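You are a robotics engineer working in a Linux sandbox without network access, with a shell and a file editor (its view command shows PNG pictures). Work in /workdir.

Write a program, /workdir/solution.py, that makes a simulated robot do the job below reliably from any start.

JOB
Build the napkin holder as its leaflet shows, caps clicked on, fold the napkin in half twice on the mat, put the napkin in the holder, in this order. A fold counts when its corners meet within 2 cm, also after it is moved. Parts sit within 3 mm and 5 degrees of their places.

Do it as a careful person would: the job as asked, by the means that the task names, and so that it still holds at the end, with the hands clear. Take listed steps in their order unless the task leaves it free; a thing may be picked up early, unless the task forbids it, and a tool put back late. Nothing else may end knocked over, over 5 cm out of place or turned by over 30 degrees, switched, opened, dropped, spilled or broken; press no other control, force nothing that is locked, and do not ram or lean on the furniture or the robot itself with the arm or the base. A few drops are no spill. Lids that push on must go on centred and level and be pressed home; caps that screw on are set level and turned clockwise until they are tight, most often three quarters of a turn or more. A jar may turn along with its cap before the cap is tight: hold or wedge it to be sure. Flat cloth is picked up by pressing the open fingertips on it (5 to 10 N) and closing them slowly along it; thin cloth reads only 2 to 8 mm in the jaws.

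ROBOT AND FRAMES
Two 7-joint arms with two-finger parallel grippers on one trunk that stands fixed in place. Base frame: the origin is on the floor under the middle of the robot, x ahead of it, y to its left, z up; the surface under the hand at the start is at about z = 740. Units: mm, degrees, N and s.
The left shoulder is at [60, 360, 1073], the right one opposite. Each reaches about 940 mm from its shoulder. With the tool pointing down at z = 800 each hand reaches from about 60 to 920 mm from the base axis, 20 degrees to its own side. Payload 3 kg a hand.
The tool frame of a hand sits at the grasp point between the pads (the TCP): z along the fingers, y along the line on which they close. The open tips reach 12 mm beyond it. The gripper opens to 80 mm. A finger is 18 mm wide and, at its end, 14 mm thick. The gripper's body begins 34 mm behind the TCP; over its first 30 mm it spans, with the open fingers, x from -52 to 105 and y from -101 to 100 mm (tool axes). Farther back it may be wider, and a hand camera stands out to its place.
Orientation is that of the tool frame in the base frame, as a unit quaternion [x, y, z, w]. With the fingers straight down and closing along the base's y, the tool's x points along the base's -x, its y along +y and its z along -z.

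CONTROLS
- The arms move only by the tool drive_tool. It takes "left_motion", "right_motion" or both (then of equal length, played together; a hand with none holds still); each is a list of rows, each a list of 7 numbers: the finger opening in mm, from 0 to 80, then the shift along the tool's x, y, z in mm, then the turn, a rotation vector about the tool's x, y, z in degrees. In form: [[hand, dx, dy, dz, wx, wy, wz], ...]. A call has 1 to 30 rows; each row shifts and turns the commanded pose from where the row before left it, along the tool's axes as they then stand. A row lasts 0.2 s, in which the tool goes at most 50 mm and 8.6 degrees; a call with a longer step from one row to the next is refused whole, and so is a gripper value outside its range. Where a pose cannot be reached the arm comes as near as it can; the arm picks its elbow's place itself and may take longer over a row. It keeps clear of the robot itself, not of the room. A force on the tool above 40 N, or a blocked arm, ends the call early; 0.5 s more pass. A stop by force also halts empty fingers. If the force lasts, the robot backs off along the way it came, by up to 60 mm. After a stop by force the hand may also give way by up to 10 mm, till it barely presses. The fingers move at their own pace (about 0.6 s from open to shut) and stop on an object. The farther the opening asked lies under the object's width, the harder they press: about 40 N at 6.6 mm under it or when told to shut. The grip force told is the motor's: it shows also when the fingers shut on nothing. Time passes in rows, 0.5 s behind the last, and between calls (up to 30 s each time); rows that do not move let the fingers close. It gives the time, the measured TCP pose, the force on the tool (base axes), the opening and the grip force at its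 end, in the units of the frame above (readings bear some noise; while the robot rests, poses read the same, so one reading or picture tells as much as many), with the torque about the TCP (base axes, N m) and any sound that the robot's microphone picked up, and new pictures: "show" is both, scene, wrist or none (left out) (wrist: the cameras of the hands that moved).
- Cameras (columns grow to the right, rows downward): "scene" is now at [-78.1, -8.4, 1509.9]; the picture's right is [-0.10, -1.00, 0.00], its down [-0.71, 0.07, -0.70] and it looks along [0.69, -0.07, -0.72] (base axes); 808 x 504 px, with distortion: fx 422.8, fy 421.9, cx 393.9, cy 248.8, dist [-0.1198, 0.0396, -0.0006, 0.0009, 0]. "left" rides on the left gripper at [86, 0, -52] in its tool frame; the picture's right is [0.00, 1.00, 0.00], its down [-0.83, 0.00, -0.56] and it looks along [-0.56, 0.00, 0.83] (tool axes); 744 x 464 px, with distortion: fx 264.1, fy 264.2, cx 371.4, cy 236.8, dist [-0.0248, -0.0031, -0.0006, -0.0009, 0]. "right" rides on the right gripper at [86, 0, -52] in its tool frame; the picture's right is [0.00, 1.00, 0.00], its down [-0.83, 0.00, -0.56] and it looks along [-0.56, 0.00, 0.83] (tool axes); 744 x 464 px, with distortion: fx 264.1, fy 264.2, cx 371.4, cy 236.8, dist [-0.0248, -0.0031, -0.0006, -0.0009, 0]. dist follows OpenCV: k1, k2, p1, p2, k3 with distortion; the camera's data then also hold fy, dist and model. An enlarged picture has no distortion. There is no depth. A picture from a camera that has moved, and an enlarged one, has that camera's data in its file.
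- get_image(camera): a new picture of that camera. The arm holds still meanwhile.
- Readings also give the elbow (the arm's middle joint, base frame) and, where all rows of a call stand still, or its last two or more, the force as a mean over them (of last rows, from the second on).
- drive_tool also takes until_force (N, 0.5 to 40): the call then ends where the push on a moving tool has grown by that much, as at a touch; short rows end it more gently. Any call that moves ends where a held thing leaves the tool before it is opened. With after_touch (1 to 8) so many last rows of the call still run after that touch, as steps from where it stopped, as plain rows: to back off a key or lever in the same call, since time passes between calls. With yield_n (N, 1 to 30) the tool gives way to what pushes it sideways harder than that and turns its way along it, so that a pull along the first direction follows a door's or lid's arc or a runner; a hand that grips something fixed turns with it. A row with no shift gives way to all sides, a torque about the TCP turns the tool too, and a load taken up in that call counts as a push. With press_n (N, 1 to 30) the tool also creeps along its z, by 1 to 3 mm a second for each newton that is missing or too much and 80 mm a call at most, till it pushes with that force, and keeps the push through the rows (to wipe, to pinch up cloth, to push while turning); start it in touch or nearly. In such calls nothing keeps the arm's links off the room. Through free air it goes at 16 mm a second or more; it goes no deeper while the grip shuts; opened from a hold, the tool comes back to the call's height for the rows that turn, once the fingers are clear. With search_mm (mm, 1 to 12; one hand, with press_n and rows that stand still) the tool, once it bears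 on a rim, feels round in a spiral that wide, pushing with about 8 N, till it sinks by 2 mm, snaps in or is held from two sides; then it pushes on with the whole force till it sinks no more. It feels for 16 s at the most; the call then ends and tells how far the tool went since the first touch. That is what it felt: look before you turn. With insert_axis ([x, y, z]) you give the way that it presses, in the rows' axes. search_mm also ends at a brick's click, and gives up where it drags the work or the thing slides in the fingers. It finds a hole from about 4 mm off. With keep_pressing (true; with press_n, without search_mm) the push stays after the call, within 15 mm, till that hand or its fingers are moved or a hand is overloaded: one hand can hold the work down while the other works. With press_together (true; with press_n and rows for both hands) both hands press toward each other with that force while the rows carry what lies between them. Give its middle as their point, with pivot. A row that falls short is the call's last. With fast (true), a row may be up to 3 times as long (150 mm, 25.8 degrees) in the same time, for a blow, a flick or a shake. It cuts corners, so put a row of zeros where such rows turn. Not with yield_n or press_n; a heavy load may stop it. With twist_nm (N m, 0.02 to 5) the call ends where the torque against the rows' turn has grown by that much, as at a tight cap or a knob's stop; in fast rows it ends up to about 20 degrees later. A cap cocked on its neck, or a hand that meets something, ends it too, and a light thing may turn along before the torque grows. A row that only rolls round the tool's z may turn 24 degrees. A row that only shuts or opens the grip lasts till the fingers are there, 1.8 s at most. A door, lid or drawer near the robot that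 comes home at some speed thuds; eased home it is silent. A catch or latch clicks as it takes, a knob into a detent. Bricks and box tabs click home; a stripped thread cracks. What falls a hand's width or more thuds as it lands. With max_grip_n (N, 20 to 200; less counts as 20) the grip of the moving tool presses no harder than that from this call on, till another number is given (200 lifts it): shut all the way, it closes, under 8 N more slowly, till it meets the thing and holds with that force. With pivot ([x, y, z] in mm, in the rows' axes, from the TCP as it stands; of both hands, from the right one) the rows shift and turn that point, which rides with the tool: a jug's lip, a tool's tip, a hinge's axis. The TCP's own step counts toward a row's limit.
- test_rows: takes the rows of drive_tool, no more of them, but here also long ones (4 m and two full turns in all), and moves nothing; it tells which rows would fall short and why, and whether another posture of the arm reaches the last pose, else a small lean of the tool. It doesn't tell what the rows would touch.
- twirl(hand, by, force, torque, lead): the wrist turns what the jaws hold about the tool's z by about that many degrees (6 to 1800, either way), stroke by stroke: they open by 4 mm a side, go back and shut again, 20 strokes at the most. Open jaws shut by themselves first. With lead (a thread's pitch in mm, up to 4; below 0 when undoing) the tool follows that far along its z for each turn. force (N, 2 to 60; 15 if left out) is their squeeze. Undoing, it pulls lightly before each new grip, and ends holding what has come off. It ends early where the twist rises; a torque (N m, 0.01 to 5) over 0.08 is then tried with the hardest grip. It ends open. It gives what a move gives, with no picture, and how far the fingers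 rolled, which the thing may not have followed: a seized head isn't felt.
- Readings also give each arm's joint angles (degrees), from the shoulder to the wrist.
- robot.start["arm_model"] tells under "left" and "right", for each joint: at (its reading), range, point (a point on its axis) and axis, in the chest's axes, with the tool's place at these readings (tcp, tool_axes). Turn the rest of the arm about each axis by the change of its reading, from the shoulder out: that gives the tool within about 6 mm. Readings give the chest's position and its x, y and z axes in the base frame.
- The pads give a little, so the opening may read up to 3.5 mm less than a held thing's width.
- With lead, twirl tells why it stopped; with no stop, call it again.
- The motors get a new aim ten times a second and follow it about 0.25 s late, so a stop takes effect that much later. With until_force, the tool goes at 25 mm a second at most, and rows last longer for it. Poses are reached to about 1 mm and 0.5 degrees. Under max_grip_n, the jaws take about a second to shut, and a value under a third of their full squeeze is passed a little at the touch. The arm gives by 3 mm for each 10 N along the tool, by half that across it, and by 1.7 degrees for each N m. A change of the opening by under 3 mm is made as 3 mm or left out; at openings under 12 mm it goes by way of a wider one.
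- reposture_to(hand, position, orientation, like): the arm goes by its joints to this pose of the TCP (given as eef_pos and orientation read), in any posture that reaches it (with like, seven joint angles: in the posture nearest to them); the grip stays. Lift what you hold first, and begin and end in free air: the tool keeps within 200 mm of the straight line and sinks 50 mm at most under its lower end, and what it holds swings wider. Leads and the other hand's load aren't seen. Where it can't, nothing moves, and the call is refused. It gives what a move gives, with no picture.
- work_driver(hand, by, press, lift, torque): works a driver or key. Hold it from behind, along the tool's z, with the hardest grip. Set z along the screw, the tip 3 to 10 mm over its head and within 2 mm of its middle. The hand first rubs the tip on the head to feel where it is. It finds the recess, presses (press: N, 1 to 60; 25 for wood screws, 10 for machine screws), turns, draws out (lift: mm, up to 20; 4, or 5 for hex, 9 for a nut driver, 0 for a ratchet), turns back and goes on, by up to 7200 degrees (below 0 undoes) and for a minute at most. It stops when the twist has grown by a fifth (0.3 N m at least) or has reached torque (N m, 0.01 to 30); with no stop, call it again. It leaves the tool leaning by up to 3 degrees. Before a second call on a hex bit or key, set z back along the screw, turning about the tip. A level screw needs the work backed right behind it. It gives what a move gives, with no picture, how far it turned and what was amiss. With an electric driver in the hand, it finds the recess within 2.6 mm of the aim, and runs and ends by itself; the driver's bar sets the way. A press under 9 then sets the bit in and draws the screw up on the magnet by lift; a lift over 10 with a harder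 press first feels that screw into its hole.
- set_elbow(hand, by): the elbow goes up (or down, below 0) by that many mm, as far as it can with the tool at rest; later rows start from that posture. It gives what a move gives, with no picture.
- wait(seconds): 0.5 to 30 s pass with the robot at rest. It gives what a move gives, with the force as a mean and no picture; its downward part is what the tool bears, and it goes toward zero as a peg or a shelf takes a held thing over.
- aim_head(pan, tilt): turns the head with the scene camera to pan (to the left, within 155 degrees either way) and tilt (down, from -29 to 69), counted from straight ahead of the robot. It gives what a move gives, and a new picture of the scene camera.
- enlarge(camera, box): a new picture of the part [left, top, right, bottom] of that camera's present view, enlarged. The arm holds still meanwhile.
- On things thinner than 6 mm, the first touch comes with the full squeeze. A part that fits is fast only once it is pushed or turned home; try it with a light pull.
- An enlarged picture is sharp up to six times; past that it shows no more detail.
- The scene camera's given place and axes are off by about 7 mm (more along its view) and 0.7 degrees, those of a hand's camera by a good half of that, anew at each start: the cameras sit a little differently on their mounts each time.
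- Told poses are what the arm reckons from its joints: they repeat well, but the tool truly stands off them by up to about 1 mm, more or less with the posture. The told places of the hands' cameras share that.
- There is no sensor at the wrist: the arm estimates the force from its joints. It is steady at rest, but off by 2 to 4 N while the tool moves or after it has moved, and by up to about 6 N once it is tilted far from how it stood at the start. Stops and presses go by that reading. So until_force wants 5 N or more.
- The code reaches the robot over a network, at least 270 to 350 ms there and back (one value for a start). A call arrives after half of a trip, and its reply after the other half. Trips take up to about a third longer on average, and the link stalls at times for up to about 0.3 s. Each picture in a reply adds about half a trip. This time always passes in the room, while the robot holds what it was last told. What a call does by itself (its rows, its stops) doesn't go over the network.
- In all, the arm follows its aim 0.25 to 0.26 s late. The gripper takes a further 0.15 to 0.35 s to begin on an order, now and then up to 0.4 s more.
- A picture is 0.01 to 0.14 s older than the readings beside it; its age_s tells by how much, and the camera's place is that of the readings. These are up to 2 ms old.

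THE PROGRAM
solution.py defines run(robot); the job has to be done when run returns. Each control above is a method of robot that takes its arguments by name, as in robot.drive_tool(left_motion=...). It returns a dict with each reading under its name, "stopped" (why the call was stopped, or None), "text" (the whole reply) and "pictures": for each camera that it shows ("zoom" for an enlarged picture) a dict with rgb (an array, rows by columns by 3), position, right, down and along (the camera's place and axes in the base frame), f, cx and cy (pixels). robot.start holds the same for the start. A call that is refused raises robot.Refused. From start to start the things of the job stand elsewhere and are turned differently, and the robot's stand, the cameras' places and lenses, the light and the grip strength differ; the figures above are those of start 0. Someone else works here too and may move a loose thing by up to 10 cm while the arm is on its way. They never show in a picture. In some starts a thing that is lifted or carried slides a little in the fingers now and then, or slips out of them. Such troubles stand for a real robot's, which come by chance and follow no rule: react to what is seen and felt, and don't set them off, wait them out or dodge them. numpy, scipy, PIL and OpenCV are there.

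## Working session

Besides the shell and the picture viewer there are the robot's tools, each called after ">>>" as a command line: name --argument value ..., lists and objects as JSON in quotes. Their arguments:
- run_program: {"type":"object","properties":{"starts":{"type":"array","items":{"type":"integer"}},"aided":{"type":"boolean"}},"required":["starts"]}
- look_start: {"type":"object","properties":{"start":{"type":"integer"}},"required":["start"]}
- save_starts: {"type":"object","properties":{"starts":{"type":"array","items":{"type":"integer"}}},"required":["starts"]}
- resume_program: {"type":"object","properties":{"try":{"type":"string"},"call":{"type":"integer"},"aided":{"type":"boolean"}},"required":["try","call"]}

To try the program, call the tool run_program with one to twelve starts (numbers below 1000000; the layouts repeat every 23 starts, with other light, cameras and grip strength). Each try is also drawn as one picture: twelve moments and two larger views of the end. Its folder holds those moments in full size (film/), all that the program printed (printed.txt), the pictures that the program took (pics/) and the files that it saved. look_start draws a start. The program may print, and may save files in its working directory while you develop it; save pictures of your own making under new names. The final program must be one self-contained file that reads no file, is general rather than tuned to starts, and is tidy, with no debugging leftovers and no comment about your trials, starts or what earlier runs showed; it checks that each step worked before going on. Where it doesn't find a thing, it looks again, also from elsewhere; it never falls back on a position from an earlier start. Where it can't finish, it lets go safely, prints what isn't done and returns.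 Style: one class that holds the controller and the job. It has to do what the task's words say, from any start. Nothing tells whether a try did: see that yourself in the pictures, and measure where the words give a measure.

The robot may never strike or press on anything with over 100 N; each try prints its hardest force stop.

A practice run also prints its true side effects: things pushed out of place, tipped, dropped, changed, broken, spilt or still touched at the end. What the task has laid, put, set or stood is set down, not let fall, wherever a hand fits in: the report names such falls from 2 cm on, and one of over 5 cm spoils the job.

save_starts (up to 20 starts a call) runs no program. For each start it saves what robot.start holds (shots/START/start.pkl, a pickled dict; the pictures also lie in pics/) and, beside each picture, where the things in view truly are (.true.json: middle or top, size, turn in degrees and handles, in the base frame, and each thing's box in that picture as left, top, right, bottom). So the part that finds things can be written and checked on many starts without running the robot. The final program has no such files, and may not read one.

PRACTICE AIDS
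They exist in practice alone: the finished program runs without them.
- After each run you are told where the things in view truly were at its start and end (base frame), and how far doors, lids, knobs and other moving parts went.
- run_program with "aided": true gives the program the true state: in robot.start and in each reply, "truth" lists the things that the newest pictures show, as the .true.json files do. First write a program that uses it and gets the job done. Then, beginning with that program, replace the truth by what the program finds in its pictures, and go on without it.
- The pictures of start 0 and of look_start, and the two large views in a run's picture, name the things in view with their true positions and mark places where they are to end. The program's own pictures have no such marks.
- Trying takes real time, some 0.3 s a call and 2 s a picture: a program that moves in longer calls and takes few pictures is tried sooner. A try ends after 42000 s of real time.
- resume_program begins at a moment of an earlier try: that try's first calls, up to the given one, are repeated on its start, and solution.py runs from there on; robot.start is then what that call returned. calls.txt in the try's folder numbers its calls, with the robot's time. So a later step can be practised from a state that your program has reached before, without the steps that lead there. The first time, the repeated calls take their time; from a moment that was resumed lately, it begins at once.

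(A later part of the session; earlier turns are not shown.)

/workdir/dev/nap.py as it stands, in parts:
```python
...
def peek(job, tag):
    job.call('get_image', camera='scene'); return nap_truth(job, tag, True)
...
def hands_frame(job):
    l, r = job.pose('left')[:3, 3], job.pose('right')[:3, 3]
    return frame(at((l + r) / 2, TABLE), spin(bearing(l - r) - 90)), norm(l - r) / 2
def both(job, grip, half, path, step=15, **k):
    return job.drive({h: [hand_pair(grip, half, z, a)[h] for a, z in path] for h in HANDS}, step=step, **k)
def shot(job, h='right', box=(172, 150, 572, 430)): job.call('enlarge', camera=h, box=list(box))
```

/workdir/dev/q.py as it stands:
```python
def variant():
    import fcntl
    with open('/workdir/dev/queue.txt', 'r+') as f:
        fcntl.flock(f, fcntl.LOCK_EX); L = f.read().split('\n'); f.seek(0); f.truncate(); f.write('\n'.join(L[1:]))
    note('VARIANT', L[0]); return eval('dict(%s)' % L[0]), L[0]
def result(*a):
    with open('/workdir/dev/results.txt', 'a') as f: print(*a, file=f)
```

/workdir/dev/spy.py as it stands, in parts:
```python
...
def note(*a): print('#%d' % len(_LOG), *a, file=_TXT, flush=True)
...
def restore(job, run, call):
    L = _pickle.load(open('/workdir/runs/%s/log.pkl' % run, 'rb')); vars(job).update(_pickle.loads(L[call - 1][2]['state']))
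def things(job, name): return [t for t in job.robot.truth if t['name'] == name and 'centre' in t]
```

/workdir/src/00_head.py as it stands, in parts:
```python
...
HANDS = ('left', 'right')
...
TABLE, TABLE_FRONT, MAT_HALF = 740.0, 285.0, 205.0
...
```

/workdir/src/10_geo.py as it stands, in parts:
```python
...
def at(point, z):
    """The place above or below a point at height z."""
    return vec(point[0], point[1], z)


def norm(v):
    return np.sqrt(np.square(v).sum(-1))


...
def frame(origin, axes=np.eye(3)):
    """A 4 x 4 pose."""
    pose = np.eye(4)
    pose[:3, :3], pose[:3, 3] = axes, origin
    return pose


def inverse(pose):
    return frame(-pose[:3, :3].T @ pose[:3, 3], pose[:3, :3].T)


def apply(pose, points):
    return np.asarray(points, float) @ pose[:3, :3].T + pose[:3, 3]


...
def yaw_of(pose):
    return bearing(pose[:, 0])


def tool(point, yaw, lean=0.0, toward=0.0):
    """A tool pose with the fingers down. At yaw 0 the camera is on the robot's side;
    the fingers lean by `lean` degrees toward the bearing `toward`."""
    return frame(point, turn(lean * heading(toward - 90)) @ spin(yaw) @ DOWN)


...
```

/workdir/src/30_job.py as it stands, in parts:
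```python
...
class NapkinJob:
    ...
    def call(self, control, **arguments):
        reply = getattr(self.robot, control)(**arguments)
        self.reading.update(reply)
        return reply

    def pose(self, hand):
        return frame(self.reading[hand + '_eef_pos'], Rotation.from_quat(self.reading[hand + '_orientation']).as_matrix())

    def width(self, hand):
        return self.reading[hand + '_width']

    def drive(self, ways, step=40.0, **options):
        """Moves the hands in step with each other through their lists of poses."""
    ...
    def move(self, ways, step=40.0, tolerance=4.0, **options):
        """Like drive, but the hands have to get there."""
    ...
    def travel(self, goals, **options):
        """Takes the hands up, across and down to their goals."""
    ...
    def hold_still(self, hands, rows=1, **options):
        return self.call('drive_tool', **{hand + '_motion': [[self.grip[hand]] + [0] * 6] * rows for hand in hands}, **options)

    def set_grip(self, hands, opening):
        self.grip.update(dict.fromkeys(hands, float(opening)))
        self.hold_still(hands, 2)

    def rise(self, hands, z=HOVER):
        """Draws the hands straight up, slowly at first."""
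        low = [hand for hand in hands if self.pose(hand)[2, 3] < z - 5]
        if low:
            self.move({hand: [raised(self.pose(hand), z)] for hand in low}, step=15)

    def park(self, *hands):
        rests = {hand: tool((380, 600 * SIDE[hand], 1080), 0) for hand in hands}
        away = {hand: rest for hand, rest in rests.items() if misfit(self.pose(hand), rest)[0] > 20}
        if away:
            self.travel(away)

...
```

```bash
cd /workdir && cat src/28_arm.py src/30_job.py
```

```text
# ---------------------------------------------------------------- the arms

def shoulder(hand):
    return vec(60, 360 * SIDE[hand], 1073)


def stretch(hand, pose):
    """The distance from the shoulder to the wrist joint with the tool at this pose."""
    fingers = pose[:3, 2]
    back = shoulder(hand) - pose[:3, 3] + 207 * fingers
    return norm(back - 88 * unit(back - (back @ fingers) * fingers))


def twist(hand, pose):
    """How far the wrist's last joint is from the middle of its range at this pose."""
    return wrap(SIDE[hand] * (yaw_and_lean(pose)[0] - bearing(pose[:3, 3] - shoulder(hand))) + 45)


def strain(hand, pose):
    """A cost that grows as the arm nears its limits."""
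    length, turned = stretch(hand, pose), abs(twist(hand, pose))
    if length > MOST_STRETCH or turned > MOST_TWIST:
        return np.inf
    return (max(0, length - 660) / 12) ** 2 + (max(0, turned - 100) / 20) ** 2 + length / 500


def within_reach(hand, pose):
    """The pose, drawn in toward the shoulder as far as needed."""
    while stretch(hand, pose) > MOST_STRETCH - 15:
        pose = shifted(pose, 5 * unit(at(shoulder(hand) - pose[:3, 3], 0)))
    return pose


def leaning(hand, point, yaw):
    """The tool at this point and yaw, leaning no more than the arm needs to reach it."""
    toward = bearing(point - shoulder(hand))
    return next((pose for pose in (tool(point, yaw, lean, toward) for lean in range(30))
                 if stretch(hand, pose) < MOST_STRETCH - 8), tool(point, yaw, 30, toward))


def way_point(hand, pose):
    """A pose as seven numbers that can be blended: position, yaw within the wrist's range, lean."""
    yaw = bearing(pose[:3, 3] - shoulder(hand)) + SIDE[hand] * (twist(hand, pose) - 45)
    return np.r_[pose[:3, 3], yaw, yaw_and_lean(pose)[1]]


def motion_rows(points, opening):
    """The rows of drive_tool that lead through these way points."""
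    poses = [frame(p[:3], turn(p[4:]) @ spin(p[3]) @ DOWN) for p in points]
    steps = [inverse(a) @ b for a, b in zip(poses, poses[1:])]
    return [np.r_[opening, step[:3, 3], rotvec_of(step[:3, :3])].tolist() for step in steps]


def misfit(one, other):
    """Distance and angle between two poses."""
    step = inverse(one) @ other
    return norm(step[:3, 3]), norm(rotvec_of(step[:3, :3]))


def surface_points(boxes):
    points = [np.zeros((0, 3))]
    for middle, half in boxes:
        axes = [np.linspace(-h, h, 2 + int(h / 4)) for h in half]
        grid = np.stack(np.meshgrid(*axes), -1).reshape(-1, 3)
        points.append(apply(middle, grid[(np.abs(grid) > half - 1e-6).any(1)]))
    return np.concatenate(points)


@functools.lru_cache(maxsize=None)
def room_around_hand(opening):
    """The distance to the hand on a 4 mm grid in the tool's frame, and where that grid begins."""
    grid = np.stack(np.mgrid[-80:133:4, -128:129:4, -260:41:4], -1)
    return distance_to_boxes(hand_boxes(opening), grid.reshape(-1, 3)).reshape(grid.shape[:3]), grid[0, 0, 0]


def crowding(pose, opening, obstacles):
    """A cost that grows as the hand at this pose nears the obstacles."""
    distances, origin = room_around_hand(opening)
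    room = ndimage.map_coordinates(distances, ((apply(inverse(pose), obstacles) - origin) / 4).T, order=1, cval=99).min(initial=99)
    return np.inf if room < 2 else (max(0, 14 - room) / 3) ** 2


def cheapest(options, extra_cost, enough=12):
    """Of (cost, option) pairs, the one that costs least with its extra cost. That is only worked out
    where it can matter, and only till there are enough workable options."""
    best = (np.inf, None)
    for cost, option in sorted(options, key=lambda pair: pair[0]):
        if cost >= best[0] or not enough:
            break
        cost += extra_cost(option)
        enough -= cost < np.inf
        best = min(best, (cost, option), key=lambda pair: pair[0])
    return best


def hand_pair(grip, half, height, ahead=0.0):
    """The tools on either side of a frame on the table, with their cameras outward; one that leans stands higher."""
    poses = {hand: leaning(hand, apply(grip, (ahead, SIDE[hand] * half, height)), yaw_of(grip) - 90 * SIDE[hand]) for hand in HANDS}
    return {hand: shifted(pose, (0, 0, 0.4 * norm(yaw_and_lean(pose)[1]) * (height < 50))) for hand, pose in poses.items()}


def pair_distance(grip, half, ahead=0.0):
    """How far from its shoulder the farther hand of such a pair is."""
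    return max(norm((apply(grip, (ahead, SIDE[hand] * half, 0)) - shoulder(hand))[:2]) for hand in HANDS)


def pair_cost(poses, opening, obstacles):
    return sum(crowding(pose, opening, obstacles) + strain(hand, pose) / 10 + (norm(yaw_and_lean(pose)[1]) / 12) ** 2
               for hand, pose in poses.items())


# ---------------------------------------------------------------- the job

class Trouble(Exception):
    """A step didn't work."""


class Misfit(Trouble):
    """A part is still held, but doesn't sit in the fingers as it should or doesn't go in."""


class NapkinJob:
    def __init__(self, robot):
        self.robot = robot
        self.reading = dict(robot.start)
        self.grip = dict.fromkeys(HANDS, 80.0)
        self.mount = {}
        self.cast = dict.fromkeys(HANDS + ('scene',), np.zeros(2))
        self.holder = self.leaflet = self.rack = self.mat = self.napkin = None
        self.seated, self.capped = set(), set()
        self.loose_panels, self.loose_caps = [], []
        self.folds, self.stowed = 0, False

    # ------------------------------------------------------------ moving

    def call(self, control, **arguments):
        reply = getattr(self.robot, control)(**arguments)
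        self.reading.update(reply)
        return reply

    def pose(self, hand):
        return frame(self.reading[hand + '_eef_pos'], Rotation.from_quat(self.reading[hand + '_orientation']).as_matrix())

    def width(self, hand):
        return self.reading[hand + '_width']

    def drive(self, ways, step=40.0, **options):
        """Moves the hands in step with each other through their lists of poses."""
        points = {hand: [way_point(hand, self.pose(hand))] for hand in ways}
        count = 0
        for goals in zip(*ways.values()):
            legs = {hand: way_point(hand, goal) - points[hand][-1] for hand, goal in zip(ways, goals)}
            rows = 1 + int(max(max(norm(leg[:3]) / step, (abs(leg[3]) + norm(leg[4:])) / 8) for leg in legs.values()))
            for hand, leg in legs.items():
                points[hand] += [points[hand][-1] + leg * k / rows for k in range(1, rows + 1)]
            count += rows
        for first in range(0, count, 30):
            motions = {hand + '_motion': motion_rows(points[hand][first:first + 31], self.grip[hand]) for hand in ways}
            reply = self.call('drive_tool', **motions, **options)
            if reply['stopped']:
                break
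        return reply

    def move(self, ways, step=40.0, tolerance=4.0, **options):
        """Like drive, but the hands have to get there."""
        for _ in range(3):
            stopped = self.drive(ways, step, **options)['stopped']
            if stopped:
                raise Trouble(f'a move was stopped: {stopped}')
            ways = {hand: way[-1:] for hand, way in ways.items()}
            distance, angle = np.max([misfit(self.pose(hand), way[0]) for hand, way in ways.items()], axis=0)
            if distance < tolerance and angle < tolerance:
                return
        if distance > tolerance + 4 or angle > tolerance + 2:
            raise Trouble('a hand fell short of its goal')

    def travel(self, goals, **options):
        """Takes the hands up, across and down to their goals."""
        ways = {}
        for hand, goal in goals.items():
            start = self.pose(hand)
            low = TRAVEL if norm(start[:2, 3] - goal[:2, 3]) > 30 or misfit(start, goal)[1] > 10 else 0
            ways[hand] = [raised(start, max(start[2, 3], low)), raised(goal, max(goal[2, 3], low)), goal]
        self.move(ways, **options)

    def hold_still(self, hands, rows=1, **options):
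        return self.call('drive_tool', **{hand + '_motion': [[self.grip[hand]] + [0] * 6] * rows for hand in hands}, **options)

    def set_grip(self, hands, opening):
        self.grip.update(dict.fromkeys(hands, float(opening)))
        self.hold_still(hands, 2)

    def rise(self, hands, z=HOVER):
        """Draws the hands straight up, slowly at first."""
        low = [hand for hand in hands if self.pose(hand)[2, 3] < z - 5]
        if low:
            self.move({hand: [raised(self.pose(hand), z)] for hand in low}, step=15)

    def park(self, *hands):
        rests = {hand: tool((380, 600 * SIDE[hand], 1080), 0) for hand in hands}
        away = {hand: rest for hand, rest in rests.items() if misfit(self.pose(hand), rest)[0] > 20}
        if away:
            self.travel(away)

    def make_room_for(self, hand):
        self.park(*(other for other in HANDS if other != hand))

    # ------------------------------------------------------------ looking

    def look(self, camera):
        picture = self.call('get_image', camera=camera)['pictures'][camera]
        tint = tints(picture['rgb'])
        self.cast[camera] = colour_cast(tint, self.cast[camera])
        tint[..., :2] -= self.cast[camera]
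        view = dict(picture, tint=tint, smooth=cv2.GaussianBlur(np.float32(picture['rgb']), (0, 0), 0.6),
                    camera=nudged(camera_pose(picture), self.mount.get(camera, np.zeros(6))),
                    covered=np.zeros(tint.shape[:2], np.float32))
        if camera == 'scene':
            return view
        view.update(tool=self.pose(camera), opening=self.width(camera))
        view = masked(view, moved_boxes(view['tool'], grown(hand_boxes(0)[6:7], 4)))
        view['body'] = view['covered']
        return masked(view, moved_boxes(view['tool'], grown(finger_boxes(view['opening']), 4)))

    def views(self, hand, point, yaw=0.0, heights=(930, 1060)):
        """Views of a place from above, then from higher up and from either side."""
        self.make_room_for(hand)
        for aside, z in [(0, z) for z in heights] + [(130, heights[-1]), (-130, heights[-1])]:
            place = at(point, z) + spin(yaw) @ (0.3 * (865 - z), aside, 0)
            self.travel({hand: within_reach(hand, tool(place, yaw))})
            yield self.look(hand)

    def overviews(self):
        """Views of the table from the head, with the hands out of the way."""
        self.park(*HANDS)
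        for pan, tilt in ((0, 47), (-22, 50), (22, 50), (0, 60)):
            self.call('aim_head', pan=pan, tilt=tilt)
            yield self.look('scene')

    def track_holder(self, view, spans=(8, 8, 2, 2)):
        """The holder's pose in this view if it is about where it was, else None."""
        pose, support = track(view, holder_outline(self.seated, self.capped), self.holder, spans, tilt=0.3)
        if support < 0.72:
            return None
        self.holder = levelled(pose, TABLE)
        return frame(pose[:3, 3], self.holder[:3, :3])

    def spot_holder(self, view):
        """Takes the holder's rough place from a view that shows it anywhere."""
        rough = find_holder(view)
        if rough is not None:
            before = 0 if self.holder is None else yaw_of(self.holder)
            self.holder = frame(rough[:3, 3], spin(before + wrap(yaw_of(rough) - before, 90)))
        return rough is not None

    def measure_holder(self, hand):
        """Looks at the holder from above; the first time, this also calibrates the hand's camera."""
        self.make_room_for(hand)
        for attempt in range(5):
            if self.holder is None or attempt in (2, 4):
                if not any(self.spot_holder(view) for view in self.overviews()):
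                    break
            yaw = wrap(yaw_of(self.holder), 90)
            view = next(self.views(hand, self.holder[:3, 3], yaw, heights=(930 if attempt != 1 else 1000,)))
            if hand in self.mount and self.track_holder(view) is not None:
                return view
            if not self.spot_holder(view):
                continue
            if hand in self.mount:
                if self.track_holder(view, (20, 20, 2, 4)) is not None:
                    return view
                continue
            mount, pose, support = calibrate(view, self.holder, holder_outline(self.seated, self.capped))
            if support > 0.75 and norm(pose[:2, 3] - view['tool'][:2, 3]) < 180:
                self.mount[hand], self.holder = mount, levelled(pose, TABLE)
                return dict(view, camera=nudged(view['camera'], mount))
        raise Trouble("the holder isn't found")

    def built_boxes(self):
        """The holder with what is on it so far."""
        parts = [panel_box(slot_frame(side)) for side in self.seated] + [cap_box(cap_frame(k)) for k in self.capped]
        return moved_boxes(self.holder, holder_boxes() + parts)

    def obstacles(self, but=None):
        """Points on everything that the hands have to keep clear of."""
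        boxes = self.built_boxes()
        boxes += [panel_box(pose) for _, pose in self.loose_panels if pose is not but]
        boxes += [cap_box(pose) for pose in self.loose_caps if pose is not but]
        if self.leaflet is not None:
            boxes.append(box(self.leaflet @ frame((-3, 0, 0), turn((0, 27, 0))), (0, 1), (-500, 400), (0, 200)))
        return surface_points(boxes)

    def survey(self):
        """Finds the holder, which way its grain runs, and the leaflet that stands behind it."""
        for hand in HANDS:
            view = self.measure_holder(hand)
        if not grain_runs_along_x(view, self.holder):
            self.holder = self.holder @ frame((0, 0, 0), spin(90))
        self.see_caps()

    def see_panels(self, view):
        """Lists the panels that stand in the rack, as this view shows them."""
        view = masked(view, grown(self.built_boxes(), 3))
        found = []
        for colour in ('blue', 'white'):
            for rough in find_panels(view, colour, view['tool'][:2, 3], 260)[:5]:
                pose, support = track(view, panel_outline(), rough, (8, 3, 1, 2))
                if support > 0.85 and panel_colour(view, pose) == colour:
                    found.append((colour, levelled(pose, TABLE + RACK_FLOOR)))
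        self.loose_panels = found

    def find_panel(self, colour):
        """Looks for a panel of this colour: in the rack, and for the rack if that is not yet known."""
        for attempt in range(2):
            if self.rack is None or attempt:
                near = self.holder[:2, 3] - (0, 200)
                spotted = (find_panels(masked(view, grown(self.built_boxes(), 25)), colour, near, (250, 300))
                           for view in self.overviews())
                self.rack = next((poses[0][:3, 3] for poses in spotted if poses), at(near, TABLE))
            for view in self.views('right', self.rack, heights=(910, 1000)):
                self.see_panels(view)
                if any(name == colour for name, _ in self.loose_panels):
                    self.rack = np.mean([pose[:3, 3] for _, pose in self.loose_panels], axis=0)
                    return
        raise Trouble(f'no {colour} panel is found')

    def caps_in(self, view, middle, half):
        """The caps that stand on the table in this part of a view."""
        view = masked(view, grown(self.built_boxes(), 1))
        found = []
        for rough in find_caps(view, middle, half):
            pose, support = track(view, cap_outline, rough, (6, 6, 0.3, 0))
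            pose = frame(at(pose[:3, 3], TABLE))
            found.append((support + stands_out_white(view, pose), pose))
        return distinct([pose for score, pose in sorted(found, key=lambda pair: -pair[0]) if score > 1.62], 15)

    def see_caps(self):
        """Lists the loose caps, and notes where the leaflet stands."""
        middle, wanted = self.holder[:3, 3] + (130, 0, 0), 4 - len(self.capped)
        self.loose_caps = []
        for view in self.views('right', middle, heights=(950, 1040)):
            leaflet = find_leaflet(view, middle)
            self.leaflet = self.leaflet if leaflet is None else leaflet
            self.loose_caps = distinct(self.loose_caps + self.caps_in(view, middle[:2] - (50, 0), (280, 400)), 15)[:wanted]
            if len(self.loose_caps) == wanted and self.leaflet is not None:
                return

    # ------------------------------------------------------------ handling parts

    def pick(self, hand, part, locate, grasp, opening, widths):
        """Takes the part that stands at this pose. `locate(view, pose)` gives its pose in a close view,
        `grasp` is the tool's pose on the part, and `widths` what the jaws should then read."""
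        self.make_room_for(hand)
        self.grip[hand] = float(opening)
        for _ in range(4):
            self.travel({hand: raised(part @ grasp, HOVER)})
            part = locate(self.look(hand), part)
            if misfit(self.pose(hand), raised(part @ grasp, HOVER))[0] < 6:
                break
        else:
            raise Trouble("the part doesn't stay where it is")
        goal = part @ grasp
        self.move({hand: [raised(goal, 822)]}, step=10, tolerance=1.5)
        self.move({hand: [goal]}, step=10, tolerance=1.5, until_force=9)
        held = inverse(self.pose(hand)) @ part
        self.take(hand, widths)
        return held

    def take(self, hand, widths):
        """Shuts the jaws on a part that should read between these widths, and lifts it."""
        opening = self.grip[hand]
        self.set_grip([hand], 0)
        if not widths[0] < self.width(hand) < widths[1]:
            self.set_grip([hand], opening)
            raise Trouble('the jaws missed the part')
        self.rise([hand], 850)

    def set_down(self, hand, held, yaw, force):
        """Lowers the held part, turned to this yaw, till it bears on the middle of the holder's floor."""
        self.rise([hand], TRAVEL)
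        for attempt in range(3):
            goal = frame(at(self.holder[:3, 3], TABLE + FLOOR), spin(yaw)) @ inverse(held)
            self.travel({hand: shifted(goal, (0, 0, 100))})
            before = self.holder
            if self.track_holder(self.look(hand)) is None:
                self.measure_holder(hand)
            if misfit(before, self.holder)[0] < 10:
                break
        self.move({hand: [shifted(goal, (0, 0, 45))]}, step=15)
        self.drive({hand: [shifted(goal, (0, 0, -8))]}, step=3, until_force=force)
        return goal @ held

    def line_up(self, hand, held, shape, locate_held, above):
        """Brings the held part to the pose `above` on the holder, by pictures that show both.
        Returns the part's pose in the hand and the holder's pose as the last picture shows it."""
        hover = 30
        for _ in range(10):
            self.travel({hand: shifted(self.holder @ above, (0, 0, hover)) @ inverse(held)}, step=40 if hover else 12)
            view = self.look(hand)
            held = inverse(view['tool']) @ locate_held(view, view['tool'] @ held)
            holder = self.track_holder(masked(view, grown([shape(view['tool'] @ held)], 1)))
            if holder is None:
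                self.rise([hand], TRAVEL)
                self.measure_holder(hand)
                hover = 30
            elif hover:
                hover = 0
            else:
                return held, holder
        raise Misfit("the part can't be lined up with the holder")

    def settle(self, hand, goal, tolerance):
        """Corrects the tool till it stands this close to the goal, sideways."""
        for _ in range(6):
            if norm(self.pose(hand)[:2, 3] - goal[:2, 3]) < tolerance:
                break
            self.drive({hand: [goal]}, step=10)

    def loosen(self, hand, opening):
        """Takes the load off the tool, then opens the jaws."""
        for _ in range(4):
            push = self.reading[hand + '_contact_force'][2]
            if push < 5:
                break
            self.drive({hand: [shifted(self.pose(hand), (0, 0, 0.3 * push))]}, step=2)
        self.set_grip([hand], opening)

    def let_go(self, hand, opening):
        self.loosen(hand, opening)
        self.rise([hand], 850)
```

```bash
cd /workdir && cat dev/nap.py dev/q.py dev/x7.py dev/spy.py dev.sh mk.sh tools/ex.py; ls runs | tail -70 | tr '\n' ' '
```

```text
def nap_truth(job, tag, rel=False):
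    t = things(job, 'napkin')
    if not t: return note('  NAP', tag, 'unseen')
    t = t[0]; C = np.array(t['own_corners'])
    D = [norm(C[i] - C[j]) for i, j in ((0, 1), (1, 2), (2, 3), (3, 0), (0, 2), (1, 3))]
    if rel:
        l, r = job.pose('left')[:3, 3], job.pose('right')[:3, 3]
        C = apply(inverse(frame(at((l + r) / 2, TABLE), spin(bearing(l - r) - 90))), C)
        tag += ' h%d w%.1f/%.1f' % (l[2] - TABLE, job.width('left'), job.width('right'))
    note('  NAP', tag, ' '.join('%d,%d,%d' % tuple(np.round(c)) for c in C), 'top', int(t['top_z'] - TABLE), 'D', np.round(D).astype(int))
    return C
def peek(job, tag):
    job.call('get_image', camera='scene'); return nap_truth(job, tag, True)
def watch(job):
    see = job.see_napkin
    def see_napkin():
        s = see(); note('  SEEN straight %.2f' % s, 'sides', [round(norm(b - a)) for a, b in sides_of(job.napkin)]); nap_truth(job, 'see%d' % job.folds); return s
    job.see_napkin = see_napkin
    obstacles = job.obstacles
    def obs(but=None):
        keep = job.seated, job.capped; job.seated = job.capped = {0, 1, 2, 3}
        r = obstacles(but); job.seated, job.capped = keep; return r
    job.obstacles = obs
def hands_frame(job):
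    l, r = job.pose('left')[:3, 3], job.pose('right')[:3, 3]
    return frame(at((l + r) / 2, TABLE), spin(bearing(l - r) - 90)), norm(l - r) / 2
def both(job, grip, half, path, step=15, **k):
    return job.drive({h: [hand_pair(grip, half, z, a)[h] for a, z in path] for h in HANDS}, step=step, **k)
def shot(job, h='right', box=(172, 150, 572, 430)): job.call('enlarge', camera=h, box=list(box))
def variant():
    import fcntl
    with open('/workdir/dev/queue.txt', 'r+') as f:
        fcntl.flock(f, fcntl.LOCK_EX); L = f.read().split('\n'); f.seek(0); f.truncate(); f.write('\n'.join(L[1:]))
    note('VARIANT', L[0]); return eval('dict(%s)' % L[0]), L[0]
def result(*a):
    with open('/workdir/dev/results.txt', 'a') as f: print(*a, file=f)
STATES = {83: 62, 69: 63, 70: 65, 68: 65, 89: 72, 71: 52, 81: 61, 74: 51}
def main(job):
    v, name = variant(); restore(job, '031_start%d' % v['s'], STATES[v['s']]); stages = v['st']; job.grip = dict.fromkeys(HANDS, float(stages[0][0]))
    grip, half = hands_frame(job); C = peek(job, 'before'); free = np.sign(C[0, 1]); fh = 'left' if free > 0 else 'right'
    both(job, grip, half, [(0, 35)])
    i1, i2 = v.get('ins', (19, 15)); half = (166 - i1 - i2) / 2
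    grip = grip @ frame((C[:, 0].mean() + v.get('dx', 0), C[[0, 2, 3], 1].mean() - free * (i1 + half), 0))
    both(job, grip, half, [(0, 35), (0, 16)]); both(job, grip, half, [(0, 16)])
    I = lambda a: np.round(a).astype(int); shot = lambda: job.call('enlarge', camera=fh, box=[222, 170, 522, 420])
    for op, gap, lift in stages:
        if job.grip['left'] != op: job.set_grip(HANDS, op); both(job, grip, half, [(0, 16)], step=5)
        n = round((op - gap) / 4.2); gs = [op] * 6 + list(np.linspace(op, gap, n + 1)[1:]) + [gap]
        job.call('drive_tool', **{h + '_motion': [[float(g)] + [0] * 6 for g in gs] for h in HANDS}, press_n=v.get('F', 8))
        job.grip = dict.fromkeys(HANDS, float(gap)); shot()
        if lift: both(job, grip, half, [(0, 14 + lift)], step=3)
    job.grip = dict.fromkeys(HANDS, 0.0); job.hold_still(HANDS, 3)
    if 'rg' in v:
        h1, h2, gap = v['rg']; both(job, grip, half, [(0, h1)], step=6); shot()
        for h in (fh, 'left' if fh == 'right' else 'right'):
            job.set_grip([h], gap); job.drive({h: [hand_pair(grip, half, h2)[h]]}, step=5)
            if h == fh: shot()
            job.set_grip([h], 0)
    def look(tag):
        job.call('get_image', camera='scene'); t = things(job, 'napkin')[0]; g, _ = hands_frame(job)
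        C = apply(inverse(g), np.array(t['own_corners'], float)); h = job.pose('left')[2, 3] - TABLE
        return 'H%s x%s' % (I(h - C[:, 2]), I(C[:, 0])) if tag == 'H' else '%s e%d' % (I(np.abs(C[:, 0])), max(norm(a - b) for a in C for b in C))
    def go(g, path, way, step=12, **k): return both(job, g, half, [(way * a, z) for a, z in path], step, **k)
    p = look('P'); top = things(job, 'napkin')[0]['top_z'] - TABLE
    both(job, grip, half, [(0, 110), (0, 230)]); job.hold_still(HANDS, 4); shot(); out = [name, '|', p[:-5], 't%d' % top, look('H'), 'w', job.width('left'), job.width('right')]
    H = float(np.median(job.pose('left')[2, 3] - np.array(things(job, 'napkin')[0]['own_corners'])[:, 2])); tail = [(85, 78), (30, 32), (0, 20)]
    P = {'base': [(H + 42, H + 7), (H - 13, H - 20)] + tail, 'long': [(H + 123, H + 2), (H + 53, H - 20), (H - 17, H - 38)] + tail}
    for key, way in v.get('tests', [('long', 1), ('long', -1), ('base', 1), ('base', -1)]):
        g = frame((450 if way > 0 else 670, 235, TABLE)); path = P[key]; go(g, [(path[0][0], 210), path[0]], way, 20); job.hold_still(HANDS, 4)
        go(g, path[1:], way); out += ['\n     ' * (key == 'long' and way > 0), key[0], way, look('laid')]; go(g, [(60, 110), (110, 210)], way, 20)
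    result(*out)


# ---- development spy
import sys as _sys, pickle as _pickle, traceback as _tb, time as _time
np.set_printoptions(precision=2, suppress=True, linewidth=220)
_LOG = []; _JOB = []; _TXT = open('spy.txt', 'w')
def note(*a): print('#%d' % len(_LOG), *a, file=_TXT, flush=True)
class Spy:
    def __init__(s, r): s._r = r; s.start = r.start; s.Refused = r.Refused; s.truth = r.start.get('truth')
    def __getattr__(s, name):
        def f(**k):
            r = getattr(s._r, name)(**k)
            st = [fr.name for fr in _tb.extract_stack()[:-1] if fr.name not in ('call', '<genexpr>', '<lambda>', 'run', '<module>', 'persist')]
            d = {a: b for a, b in r.items() if a != 'pictures'}
            d['cams'] = {c: {a: b for a, b in p.items() if a != 'rgb'} for c, p in (r.get('pictures') or {}).items()}
            d['state'] = _pickle.dumps({a: b for a, b in vars(_JOB[0]).items() if a not in ('robot', 'reading', 'dev') and not callable(b)})
            _LOG.append((name, k, d, st[-4:]))
            if r.get('truth'): s.truth = r['truth']
            hs = [h for h in HANDS if h + '_motion' in k or k.get('camera') == h]
            o = ' '.join('%s=%s' % (a, b) for a, b in k.items() if 'motion' not in a and a != 'insert_axis')
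            note('>'.join([x for x in st if x not in ('drive', 'move', 'look', 'hold_still')][-2:]), o, *['%s %s w%.1f F%s' % (h[0], r[h + '_eef_pos'], r[h + '_width'], np.round(r[h + '_contact_force']).astype(int).tolist()) for h in hs if h + '_eef_pos' in r], *(['STOP', r['stopped']] if r.get('stopped') else []), *(['HEARD', r['heard']] if r.get('heard') else []))
            return r
        return f
_track = track
def track(view, outline, pose, spans, tilt=0.0):
    P, sup = _track(view, outline, pose, spans, tilt)
    caller = _sys._getframe(1).f_code.co_name
    if caller not in ('caps_in', 'see_panels'):
        e = inverse(pose) @ P; note('   track', caller, 'sup %.2f' % sup, 'step', np.r_[e[:3, 3], rotvec_of(e[:3, :3])])
    return P, sup
_Trouble_init = Trouble.__init__
def _ti(self, *a): Exception.__init__(self, *a); note('   TROUBLE', *a)
Trouble.__init__ = _ti
def run(robot):
    job = NapkinJob(Spy(robot)); _pickle.dump({a: b for a, b in robot.start.items() if a != 'pictures'}, open('start.pkl', 'wb'))
    _JOB.append(job)
    try:
        (main if 'main' in globals() else NapkinJob.run)(job)
    except Exception:
        print(_tb.format_exc()[-900:])
    _pickle.dump(_LOG, open('log.pkl', 'wb'))
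    print('calls', len(_LOG), 'time %.0f' % job.reading['time'])
def restore(job, run, call):
    L = _pickle.load(open('/workdir/runs/%s/log.pkl' % run, 'rb')); vars(job).update(_pickle.loads(L[call - 1][2]['state']))
def things(job, name): return [t for t in job.robot.truth if t['name'] == name and 'centre' in t]
#!/bin/bash
cd /workdir; cat src/*.py dev/spy.py "$@" > solution.py; python -m py_compile solution.py
#!/bin/bash
cat "$@" > /workdir/solution.py
"""ex.py cols width run... -> all enlarged pictures of these runs"""
from replay import *
cols,w=int(sys.argv[1]),int(sys.argv[2]); ims=[];names=[]
for r in sys.argv[3:]:
    d=glob.glob('/workdir/runs/%03d_*'%int(r))[0]; L=load_log(d)
    for n in [i+1 for i,l in enumerate(L) if l[0]=='enlarge']:
        ims.append(cv2.resize(pic(d,n,L),(w,int(w*0.66)),interpolation=cv2.INTER_AREA)); names.append('%s:%d'%(r,n))
sheet(ims,'/workdir/v/a.png',cols,1,names)
016_start55 016_start56 016_start57 017_start58 018_start58 019_start58 020_start58 021_start58 022_start59 022_start60 022_start61 022_start62 023_start60 024_start60 025_start63 025_start64 025_start65 025_start66 025_start67 025_start68 025_start69 025_start70 025_start71 025_start72 026_start68 026_start73 026_start81 027_start73 028_start73 029_start73 030_start73 031_start68 031_start69 031_start70 031_start71 031_start74 031_start81 031_start83 031_start89 032_start83 033_start83 034_start83 035_start83 036_start83 037_start83 038_start83 039_start83 040_start83 041_start83 042_start83 043_start83 044_start83 045_start83 046_start83 047_start83 048_start83 049_start83 050_start83 051_start83 052_start69 053_start83 054_start83 055_start83 056_start83 057_start83 058_start83 059_start70 060_start83 061_start83 062_start70 
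```

```bash
cd /workdir && cat > dev/x8.py <<'E'
STATES = {83: 62, 69: 63, 70: 65, 68: 65, 89: 72, 71: 52, 81: 61, 74: 51}
def main(job):
    v, name = variant(); restore(job, '031_start%d' % v['s'], STATES[v['s']]); op = v['op']; job.grip = dict.fromkeys(HANDS, float(op))
    grip, half = hands_frame(job); C = peek(job, 'before'); free = np.sign(C[0, 1]); fh = 'left' if free > 0 else 'right'
    i1, i2 = v.get('ins', (17, 17)); half = (166 - i1 - i2) / 2
    near, far = C[C[:, 0] < 0], C[C[:, 0] > 0]
    grip = grip @ frame((near[:, 0].max() + v['hem'] + op / 2, near[:, 1].mean() - free * (i1 + half), 0))
    L = far[:, 0].mean() - (near[:, 0].max() + v['hem'] + op / 2)
    note('grip', grip[:3, 3], yaw_of(grip), 'L', L)
    both(job, grip, half, [(0, 80), (0, 35), (0, 16)], step=25); both(job, grip, half, [(0, 16)])
    I = lambda a: np.round(a).astype(int); shot = lambda: job.call('enlarge', camera=fh, box=[222, 190, 522, 388])
    def look():
        job.call('get_image', camera='scene'); t = things(job, 'napkin')[0]; g, _ = hands_frame(job)
        return apply(inverse(g), np.array(t['own_corners'], float)) - (0, 0, job.pose('left')[2, 3] - TABLE)
    idx = np.where(C[:, 0] < 0)[0]
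    n = round(op / 4.2); gs = [op] * 6 + list(np.linspace(op, 0, n + 1)[1:]) + [0, 0]
    shot(); job.call('drive_tool', **{h + '_motion': [[float(g)] + [0] * 6 for g in gs] for h in HANDS}, press_n=v.get('F', 8))
    job.grip = dict.fromkeys(HANDS, 0.0); job.hold_still(HANDS, 2); shot(); out = [name, '| w', job.width('left'), job.width('right'), 'P', I(look()[idx]).tolist()]
    both(job, grip, half, [(15, 40), (60, 80)], step=10); shot(); out += ['U', I(look()[idx]).tolist()]
    end = L - v.get('short', 30)
    both(job, grip, half, [(L / 2 - 20, 130), (L / 2 + 20, 125), (end - 25, 50), (end, 24)], step=12); shot(); out += ['D', I(look()).tolist()]
    job.set_grip(HANDS, v.get('ro', 30)); shot()
    both(job, grip, half, [(end + v.get('sw', 40), 26), (end + v.get('sw', 40) + 10, 60)], step=6); shot()
    Z = look(); out += ['\n    end', I(Z - Z[C[:, 0] > 0].mean(0)).tolist(), 'e%d' % max(norm(a - b) for a in Z for b in Z)]
    result(*out)
E
./dev.sh dev/nap.py dev/q.py dev/x8.py; cat > dev/queue.txt <<'E'
s=83,op=40,hem=4
s=83,op=56,hem=5
E
: > dev/results.txt; grep -n "hover_over\|NAP" runs/031_start83/spy.txt | tail -8
```

```text
120:#96 hover_over_napkin>travel  l [619.6, 290.5, 849.5] w80.0 F[-1, 0, 0] r [568.1, 161.5, 847.4] w80.0 F[0, 1, 1]
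121:#97 stow>hover_over_napkin camera=left
122:#98 stow>hover_over_napkin camera=right
127:#101   NAP see2 717,103,746 672,92,741 667,93,741 675,93,741 top 18 D [47  5  8 43 51  3]
128:#102 hover_over_napkin>travel  l [621.1, 289.5, 849.7] w80.0 F[-1, 0, 2] r [567.6, 162.1, 848.6] w80.0 F[2, 1, 1]
129:#103 stow>hover_over_napkin camera=left
130:#104 stow>hover_over_napkin camera=right
134:#107   NAP pinched h13 w4.5/14.4 130,-69,5 92,-94,1 87,-95,1 94,-90,2 top 33 D [46  5  8 43 51  4]
```

>>> resume_program --try "031_start83" --call 62 --aided true

```text
start 83: the program ran to its end; ended at 200 s after 19 calls; force stops 0; side effects: none; picture: runs/063_start83/film.png
truly, at the start (base frame, mm): holder middle [559.0, -82.0, 768.0], turned -89.0 degrees; snowflake panel middle [642.0, -272.0, 764.0], turned -12.0 degrees; lettered panel middle [635.0, -307.0, 764.0], turned -12.0 degrees; snowflake panel middle [627.0, -343.0, 764.0], turned -12.0 degrees; lettered panel middle [620.0, -378.0, 764.0], turned -12.0 degrees; snow cap middle [728.0, -23.0, 750.0], turned -96.0 degrees; snow cap middle [792.0, -44.0, 750.0], turned 73.0 degrees; snow cap middle [817.0, -157.0, 750.0], turned -86.0 degrees; snow cap middle [785.0, -285.0, 750.0], turned -114.0 degrees; napkin middle [763.0, 321.0, 741.0], its own corners [[564.0, 449.0, 741.0], [633.0, 123.0, 741.0], [961.0, 199.0, 741.0], [894.0, 511.0, 741.0]], 98% lying open; mat top [710.0, 260.0, 740.0], turned 90.0 degrees; holder top [559.0, -82.0, 748.0], turned 91.0 degrees; panel rest middle [631.0, -325.0, 748.0], turned -102.0 degrees; long snowflake arm middle [585.0, -472.0, 746.0], turned -3.0 degrees; long snowflake arm middle [585.0, -538.0, 746.0], turned 1.0 degrees; long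 snowflake arm middle [735.0, -472.0, 746.0], turned 3.0 degrees
truly, at the end (base frame, mm): holder middle [559.0, -82.0, 768.0], turned -89.0 degrees; snowflake panel middle [642.0, -272.0, 764.0], turned -12.0 degrees; lettered panel middle [635.0, -307.0, 764.0], turned -12.0 degrees; snowflake panel middle [627.0, -343.0, 764.0], turned -12.0 degrees; lettered panel middle [620.0, -378.0, 764.0], turned -12.0 degrees; snow cap middle [728.0, -23.0, 750.0], turned -96.0 degrees; snow cap middle [792.0, -44.0, 750.0], turned 73.0 degrees; snow cap middle [817.0, -157.0, 750.0], turned -86.0 degrees; snow cap middle [785.0, -285.0, 750.0], turned -114.0 degrees; napkin middle [638.0, 245.0, 745.0], its own corners [[739.0, 178.0, 741.0], [530.0, 241.0, 756.0], [722.0, 178.0, 747.0], [727.0, 169.0, 742.0]], 28% lying open; mat top [710.0, 260.0, 740.0], turned 90.0 degrees; holder top [559.0, -82.0, 748.0], turned 91.0 degrees; napkin holder leaflet middle [949.0, -133.0, 873.0], turned -90.0 degrees; penguin ornament pack middle [750.0, 760.0, 778.0], turned -87.0 degrees; snowflake ornament pack middle [650.0, 760.0, 778.0], turned -84.0 degrees
calls 19 time 199
```

>>> resume_program --try "031_start83" --call 62 --aided true

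```text
start 83: the program ran to its end; ended at 201 s after 19 calls; force stops 0; side effects: plaid napkin is still touched; picture: runs/064_start83/film.png
truly, at the start (base frame, mm): holder middle [559.0, -82.0, 768.0], turned -89.0 degrees; snowflake panel middle [642.0, -272.0, 764.0], turned -12.0 degrees; lettered panel middle [635.0, -307.0, 764.0], turned -12.0 degrees; snowflake panel middle [627.0, -343.0, 764.0], turned -12.0 degrees; lettered panel middle [620.0, -378.0, 764.0], turned -12.0 degrees; snow cap middle [728.0, -23.0, 750.0], turned -96.0 degrees; snow cap middle [792.0, -44.0, 750.0], turned 73.0 degrees; snow cap middle [817.0, -157.0, 750.0], turned -86.0 degrees; snow cap middle [785.0, -285.0, 750.0], turned -114.0 degrees; napkin middle [763.0, 321.0, 741.0], its own corners [[564.0, 449.0, 741.0], [633.0, 123.0, 741.0], [961.0, 199.0, 741.0], [894.0, 511.0, 741.0]], 98% lying open; mat top [710.0, 260.0, 740.0], turned 90.0 degrees; holder top [559.0, -82.0, 748.0], turned 91.0 degrees; panel rest middle [631.0, -325.0, 748.0], turned -102.0 degrees; long snowflake arm middle [585.0, -472.0, 746.0], turned -3.0 degrees; long snowflake arm middle [585.0, -538.0, 746.0], turned 1.0 degrees; long snowflake arm middle [735.0, -472.0, 746.0], turned 3.0 degrees
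truly, at the end (base frame, mm): holder middle [559.0, -82.0, 768.0], turned -89.0 degrees; snowflake panel middle [642.0, -272.0, 764.0], turned -12.0 degrees; lettered panel middle [635.0, -307.0, 764.0], turned -12.0 degrees; snowflake panel middle [627.0, -343.0, 764.0], turned -12.0 degrees; lettered panel middle [620.0, -378.0, 764.0], turned -12.0 degrees; snow cap middle [728.0, -23.0, 750.0], turned -96.0 degrees; snow cap middle [792.0, -44.0, 750.0], turned 73.0 degrees; snow cap middle [817.0, -157.0, 750.0], turned -86.0 degrees; snow cap middle [785.0, -285.0, 750.0], turned -114.0 degrees; napkin middle [663.0, 239.0, 744.0], its own corners [[755.0, 187.0, 741.0], [663.0, 182.0, 756.0], [734.0, 180.0, 746.0], [747.0, 177.0, 742.0]], 24% lying open; mat top [710.0, 260.0, 740.0], turned 90.0 degrees; holder top [559.0, -82.0, 748.0], turned 91.0 degrees; napkin holder leaflet middle [949.0, -133.0, 873.0], turned -90.0 degrees; penguin ornament pack middle [750.0, 760.0, 778.0], turned -87.0 degrees; snowflake ornament pack middle [650.0, 760.0, 778.0], turned -84.0 degrees
calls 19 time 200
```

```bash
cd /workdir && cat dev/results.txt; grep -n "NAP\|grip" runs/063_start83/spy.txt | head -3; cd tools; python ex.py 4 400 63 64
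```

```text
s=83,op=40,hem=4 | w 2.2 2.2 P [[-22, -80, -13], [-1, -78, -13]] U [[-90, -76, -73], [0, -80, -14]] D [[26, -83, -24], [-171, 13, -6], [6, -76, -4], [12, -90, -24]] 
    end [[7, 4, 0], [-192, 95, 14], [-10, 6, 6], [-7, -4, 0]] e218
s=83,op=56,hem=5 | w 3.8 2.2 P [[-21, -81, -14], [-14, -82, -13]] U [[-64, -50, -48], [-12, -85, -27]] D [[43, -77, -23], [-51, -64, -9], [7, -77, -19], [33, -85, -23]] 
    end [[5, 4, 0], [-87, 12, 14], [-17, 0, 4], [-5, -4, 0]] e93
3:#1   NAP before h15 w80.0/79.7 166,-82,1 -171,-80,1 -169,-82,1 160,-85,1 top 11 D [337   2 329   6 335 331]
4:#1 grip [424.92 202.69 740.  ] 10.78028738357986 L 307.96041821408704
18:#15 main>set_grip  l [685.5, 319.7, 764.5] w30.1 F[0, 1, 1] r [710.4, 190.3, 776.5] w30.1 F[1, -1, 2]
```

View /workdir/v/a.png

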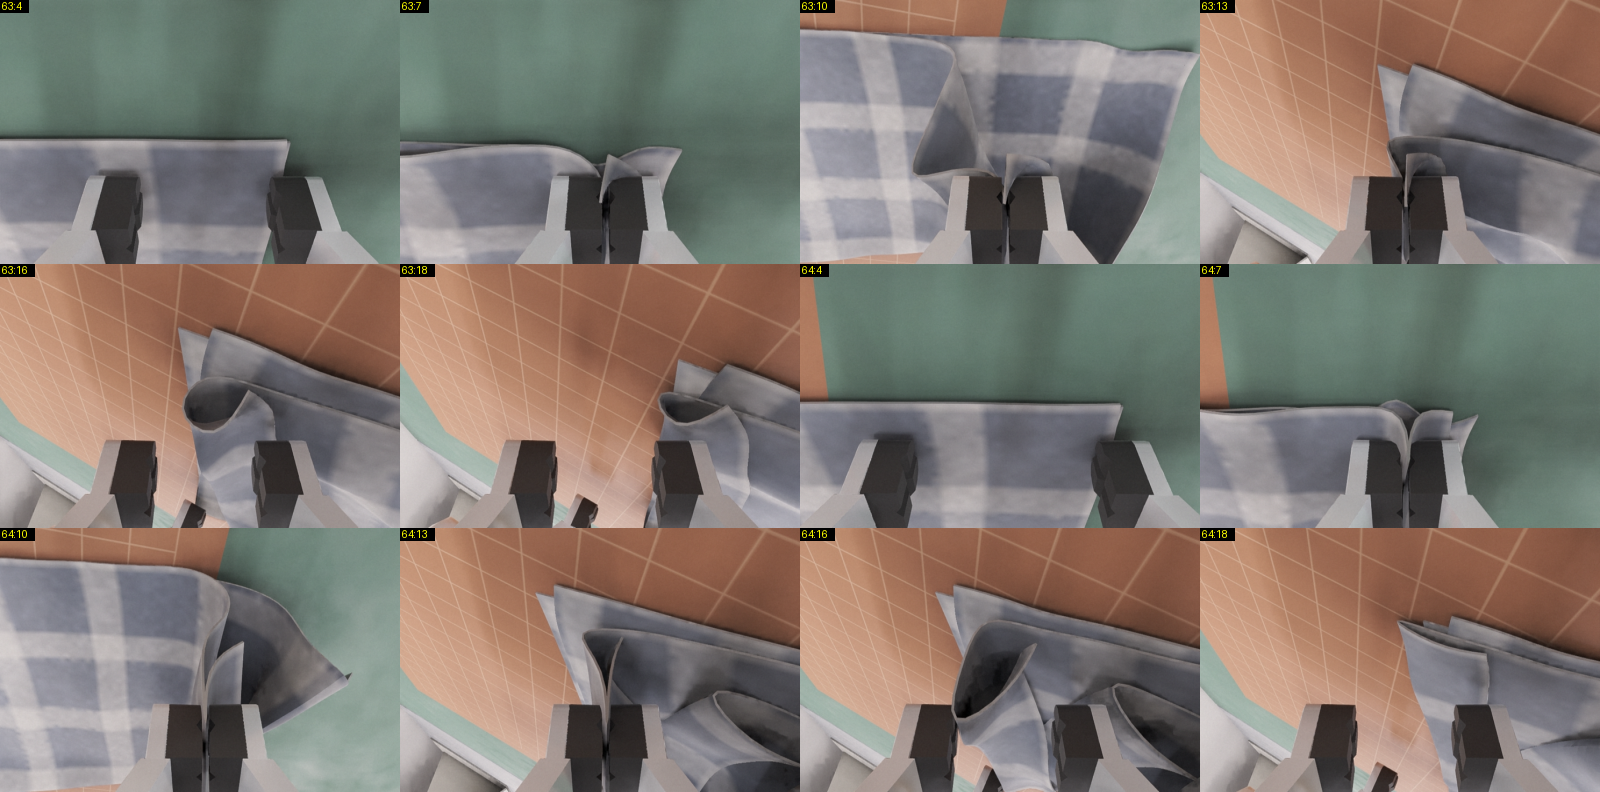

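```bash
cd /workdir && cat > dev/x9.py <<'E'
def main(job):
    restore(job, '031_start83', 62); grip, half = hands_frame(job); job.rise(HANDS, 880); job.park('right'); h = 'left'; job.grip[h] = 3.0
    def look():
        job.call('get_image', camera='scene'); return apply(inverse(grip), np.array(things(job, 'napkin')[0]['own_corners'], float))
    for end, idx in ((-1, [2, 1]), (1, [3, 0])):
        for F, step in ((2, 2), (6, 2), (15, 2), (6, 12), (30, 2)):
            C = look(); p = apply(grip, C[idx[0]] + (-end * 35, 22, 0)); P = lambda z, d=0: tool(at(p, TABLE + z) - end * d * grip[:3, 0], yaw_of(grip) - 90)
            job.travel({h: P(60)}); job.move({h: [P(17)]}, step=20); job.hold_still([h], 7, press_n=F); z = job.pose(h)[2, 3] - TABLE
            job.drive({h: [P(z, 24)]}, step=step, press_n=F); z = job.pose(h)[2, 3] - TABLE; D = look() - C
            job.drive({h: [P(z, 0)]}, step=step, press_n=F); E = look() - C; job.rise([h], 800)
            result('table' if end < 0 else 'mat', 'F', F, 'step', step, 'z %.1f' % z, 'top,bottom', D[idx, 0].round(), 'back', E[idx, 0].round())
E
./dev.sh dev/nap.py dev/q.py dev/x9.py; : > dev/results.txt
```

```text
(no output)
```

>>> resume_program --try "031_start83" --call 62 --aided true

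```text
start 83: the program ran to its end; ended at 324 s after 96 calls; force stops 1, the hardest at 48 N; side effects: none; picture: runs/065_start83/film.png
truly, at the start (base frame, mm): holder middle [559.0, -82.0, 768.0], turned -89.0 degrees; snowflake panel middle [642.0, -272.0, 764.0], turned -12.0 degrees; lettered panel middle [635.0, -307.0, 764.0], turned -12.0 degrees; snowflake panel middle [627.0, -343.0, 764.0], turned -12.0 degrees; lettered panel middle [620.0, -378.0, 764.0], turned -12.0 degrees; snow cap middle [728.0, -23.0, 750.0], turned -96.0 degrees; snow cap middle [792.0, -44.0, 750.0], turned 73.0 degrees; snow cap middle [817.0, -157.0, 750.0], turned -86.0 degrees; snow cap middle [785.0, -285.0, 750.0], turned -114.0 degrees; napkin middle [763.0, 321.0, 741.0], its own corners [[564.0, 449.0, 741.0], [633.0, 123.0, 741.0], [961.0, 199.0, 741.0], [894.0, 511.0, 741.0]], 98% lying open; mat top [710.0, 260.0, 740.0], turned 90.0 degrees; holder top [559.0, -82.0, 748.0], turned 91.0 degrees; panel rest middle [631.0, -325.0, 748.0], turned -102.0 degrees; long snowflake arm middle [585.0, -472.0, 746.0], turned -3.0 degrees; long snowflake arm middle [585.0, -538.0, 746.0], turned 1.0 degrees; long snowflake arm middle [735.0, -472.0, 746.0], turned 3.0 degrees
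truly, at the end (base frame, mm): holder middle [559.0, -82.0, 768.0], turned -89.0 degrees; snowflake panel middle [642.0, -272.0, 764.0], turned -12.0 degrees; lettered panel middle [635.0, -307.0, 764.0], turned -12.0 degrees; snowflake panel middle [627.0, -343.0, 764.0], turned -12.0 degrees; lettered panel middle [620.0, -378.0, 764.0], turned -12.0 degrees; snow cap middle [728.0, -23.0, 750.0], turned -96.0 degrees; snow cap middle [792.0, -44.0, 750.0], turned 73.0 degrees; snow cap middle [817.0, -157.0, 750.0], turned -86.0 degrees; snow cap middle [785.0, -285.0, 750.0], turned -114.0 degrees; napkin middle [564.0, 224.0, 741.0], its own corners [[736.0, 174.0, 741.0], [418.0, 117.0, 741.0], [420.0, 117.0, 741.0], [731.0, 171.0, 741.0]], 51% lying open; mat top [710.0, 260.0, 740.0], turned 90.0 degrees; holder top [559.0, -82.0, 748.0], turned 91.0 degrees; long snowflake arm middle [585.0, -604.0, 746.0], turned -2.0 degrees; long snowflake arm middle [585.0, -538.0, 746.0], turned 1.0 degrees; long snowflake arm middle [585.0, -670.0, 746.0], turned 3.0 degrees; napkin holder leaflet middle [949.0, -133.0, 873.0], turned -90.0 degrees
calls 96 time 324
```

```bash
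cd /workdir; cat dev/results.txt
```

```text
table F 2 step 2 z 13.9 top,bottom [28. 25.] back [2. 0.]
table F 6 step 2 z 13.8 top,bottom [25. 24.] back [ 1. -1.]
table F 15 step 2 z 13.5 top,bottom [24. 23.] back [2. 2.]
table F 6 step 12 z 13.7 top,bottom [24. 23.] back [3. 2.]
table F 30 step 2 z 13.4 top,bottom [22. 21.] back [7. 5.]
mat F 2 step 2 z 13.8 top,bottom [-25. -25.] back [-1. -1.]
mat F 6 step 2 z 13.6 top,bottom [-24. -24.] back [-1. -0.]
mat F 15 step 2 z 13.3 top,bottom [-23. -23.] back [-3. -2.]
mat F 6 step 12 z 13.7 top,bottom [-23. -24.] back [0. 0.]
mat F 30 step 2 z 13.2 top,bottom [-23. -23.] back [-4. -4.]
```

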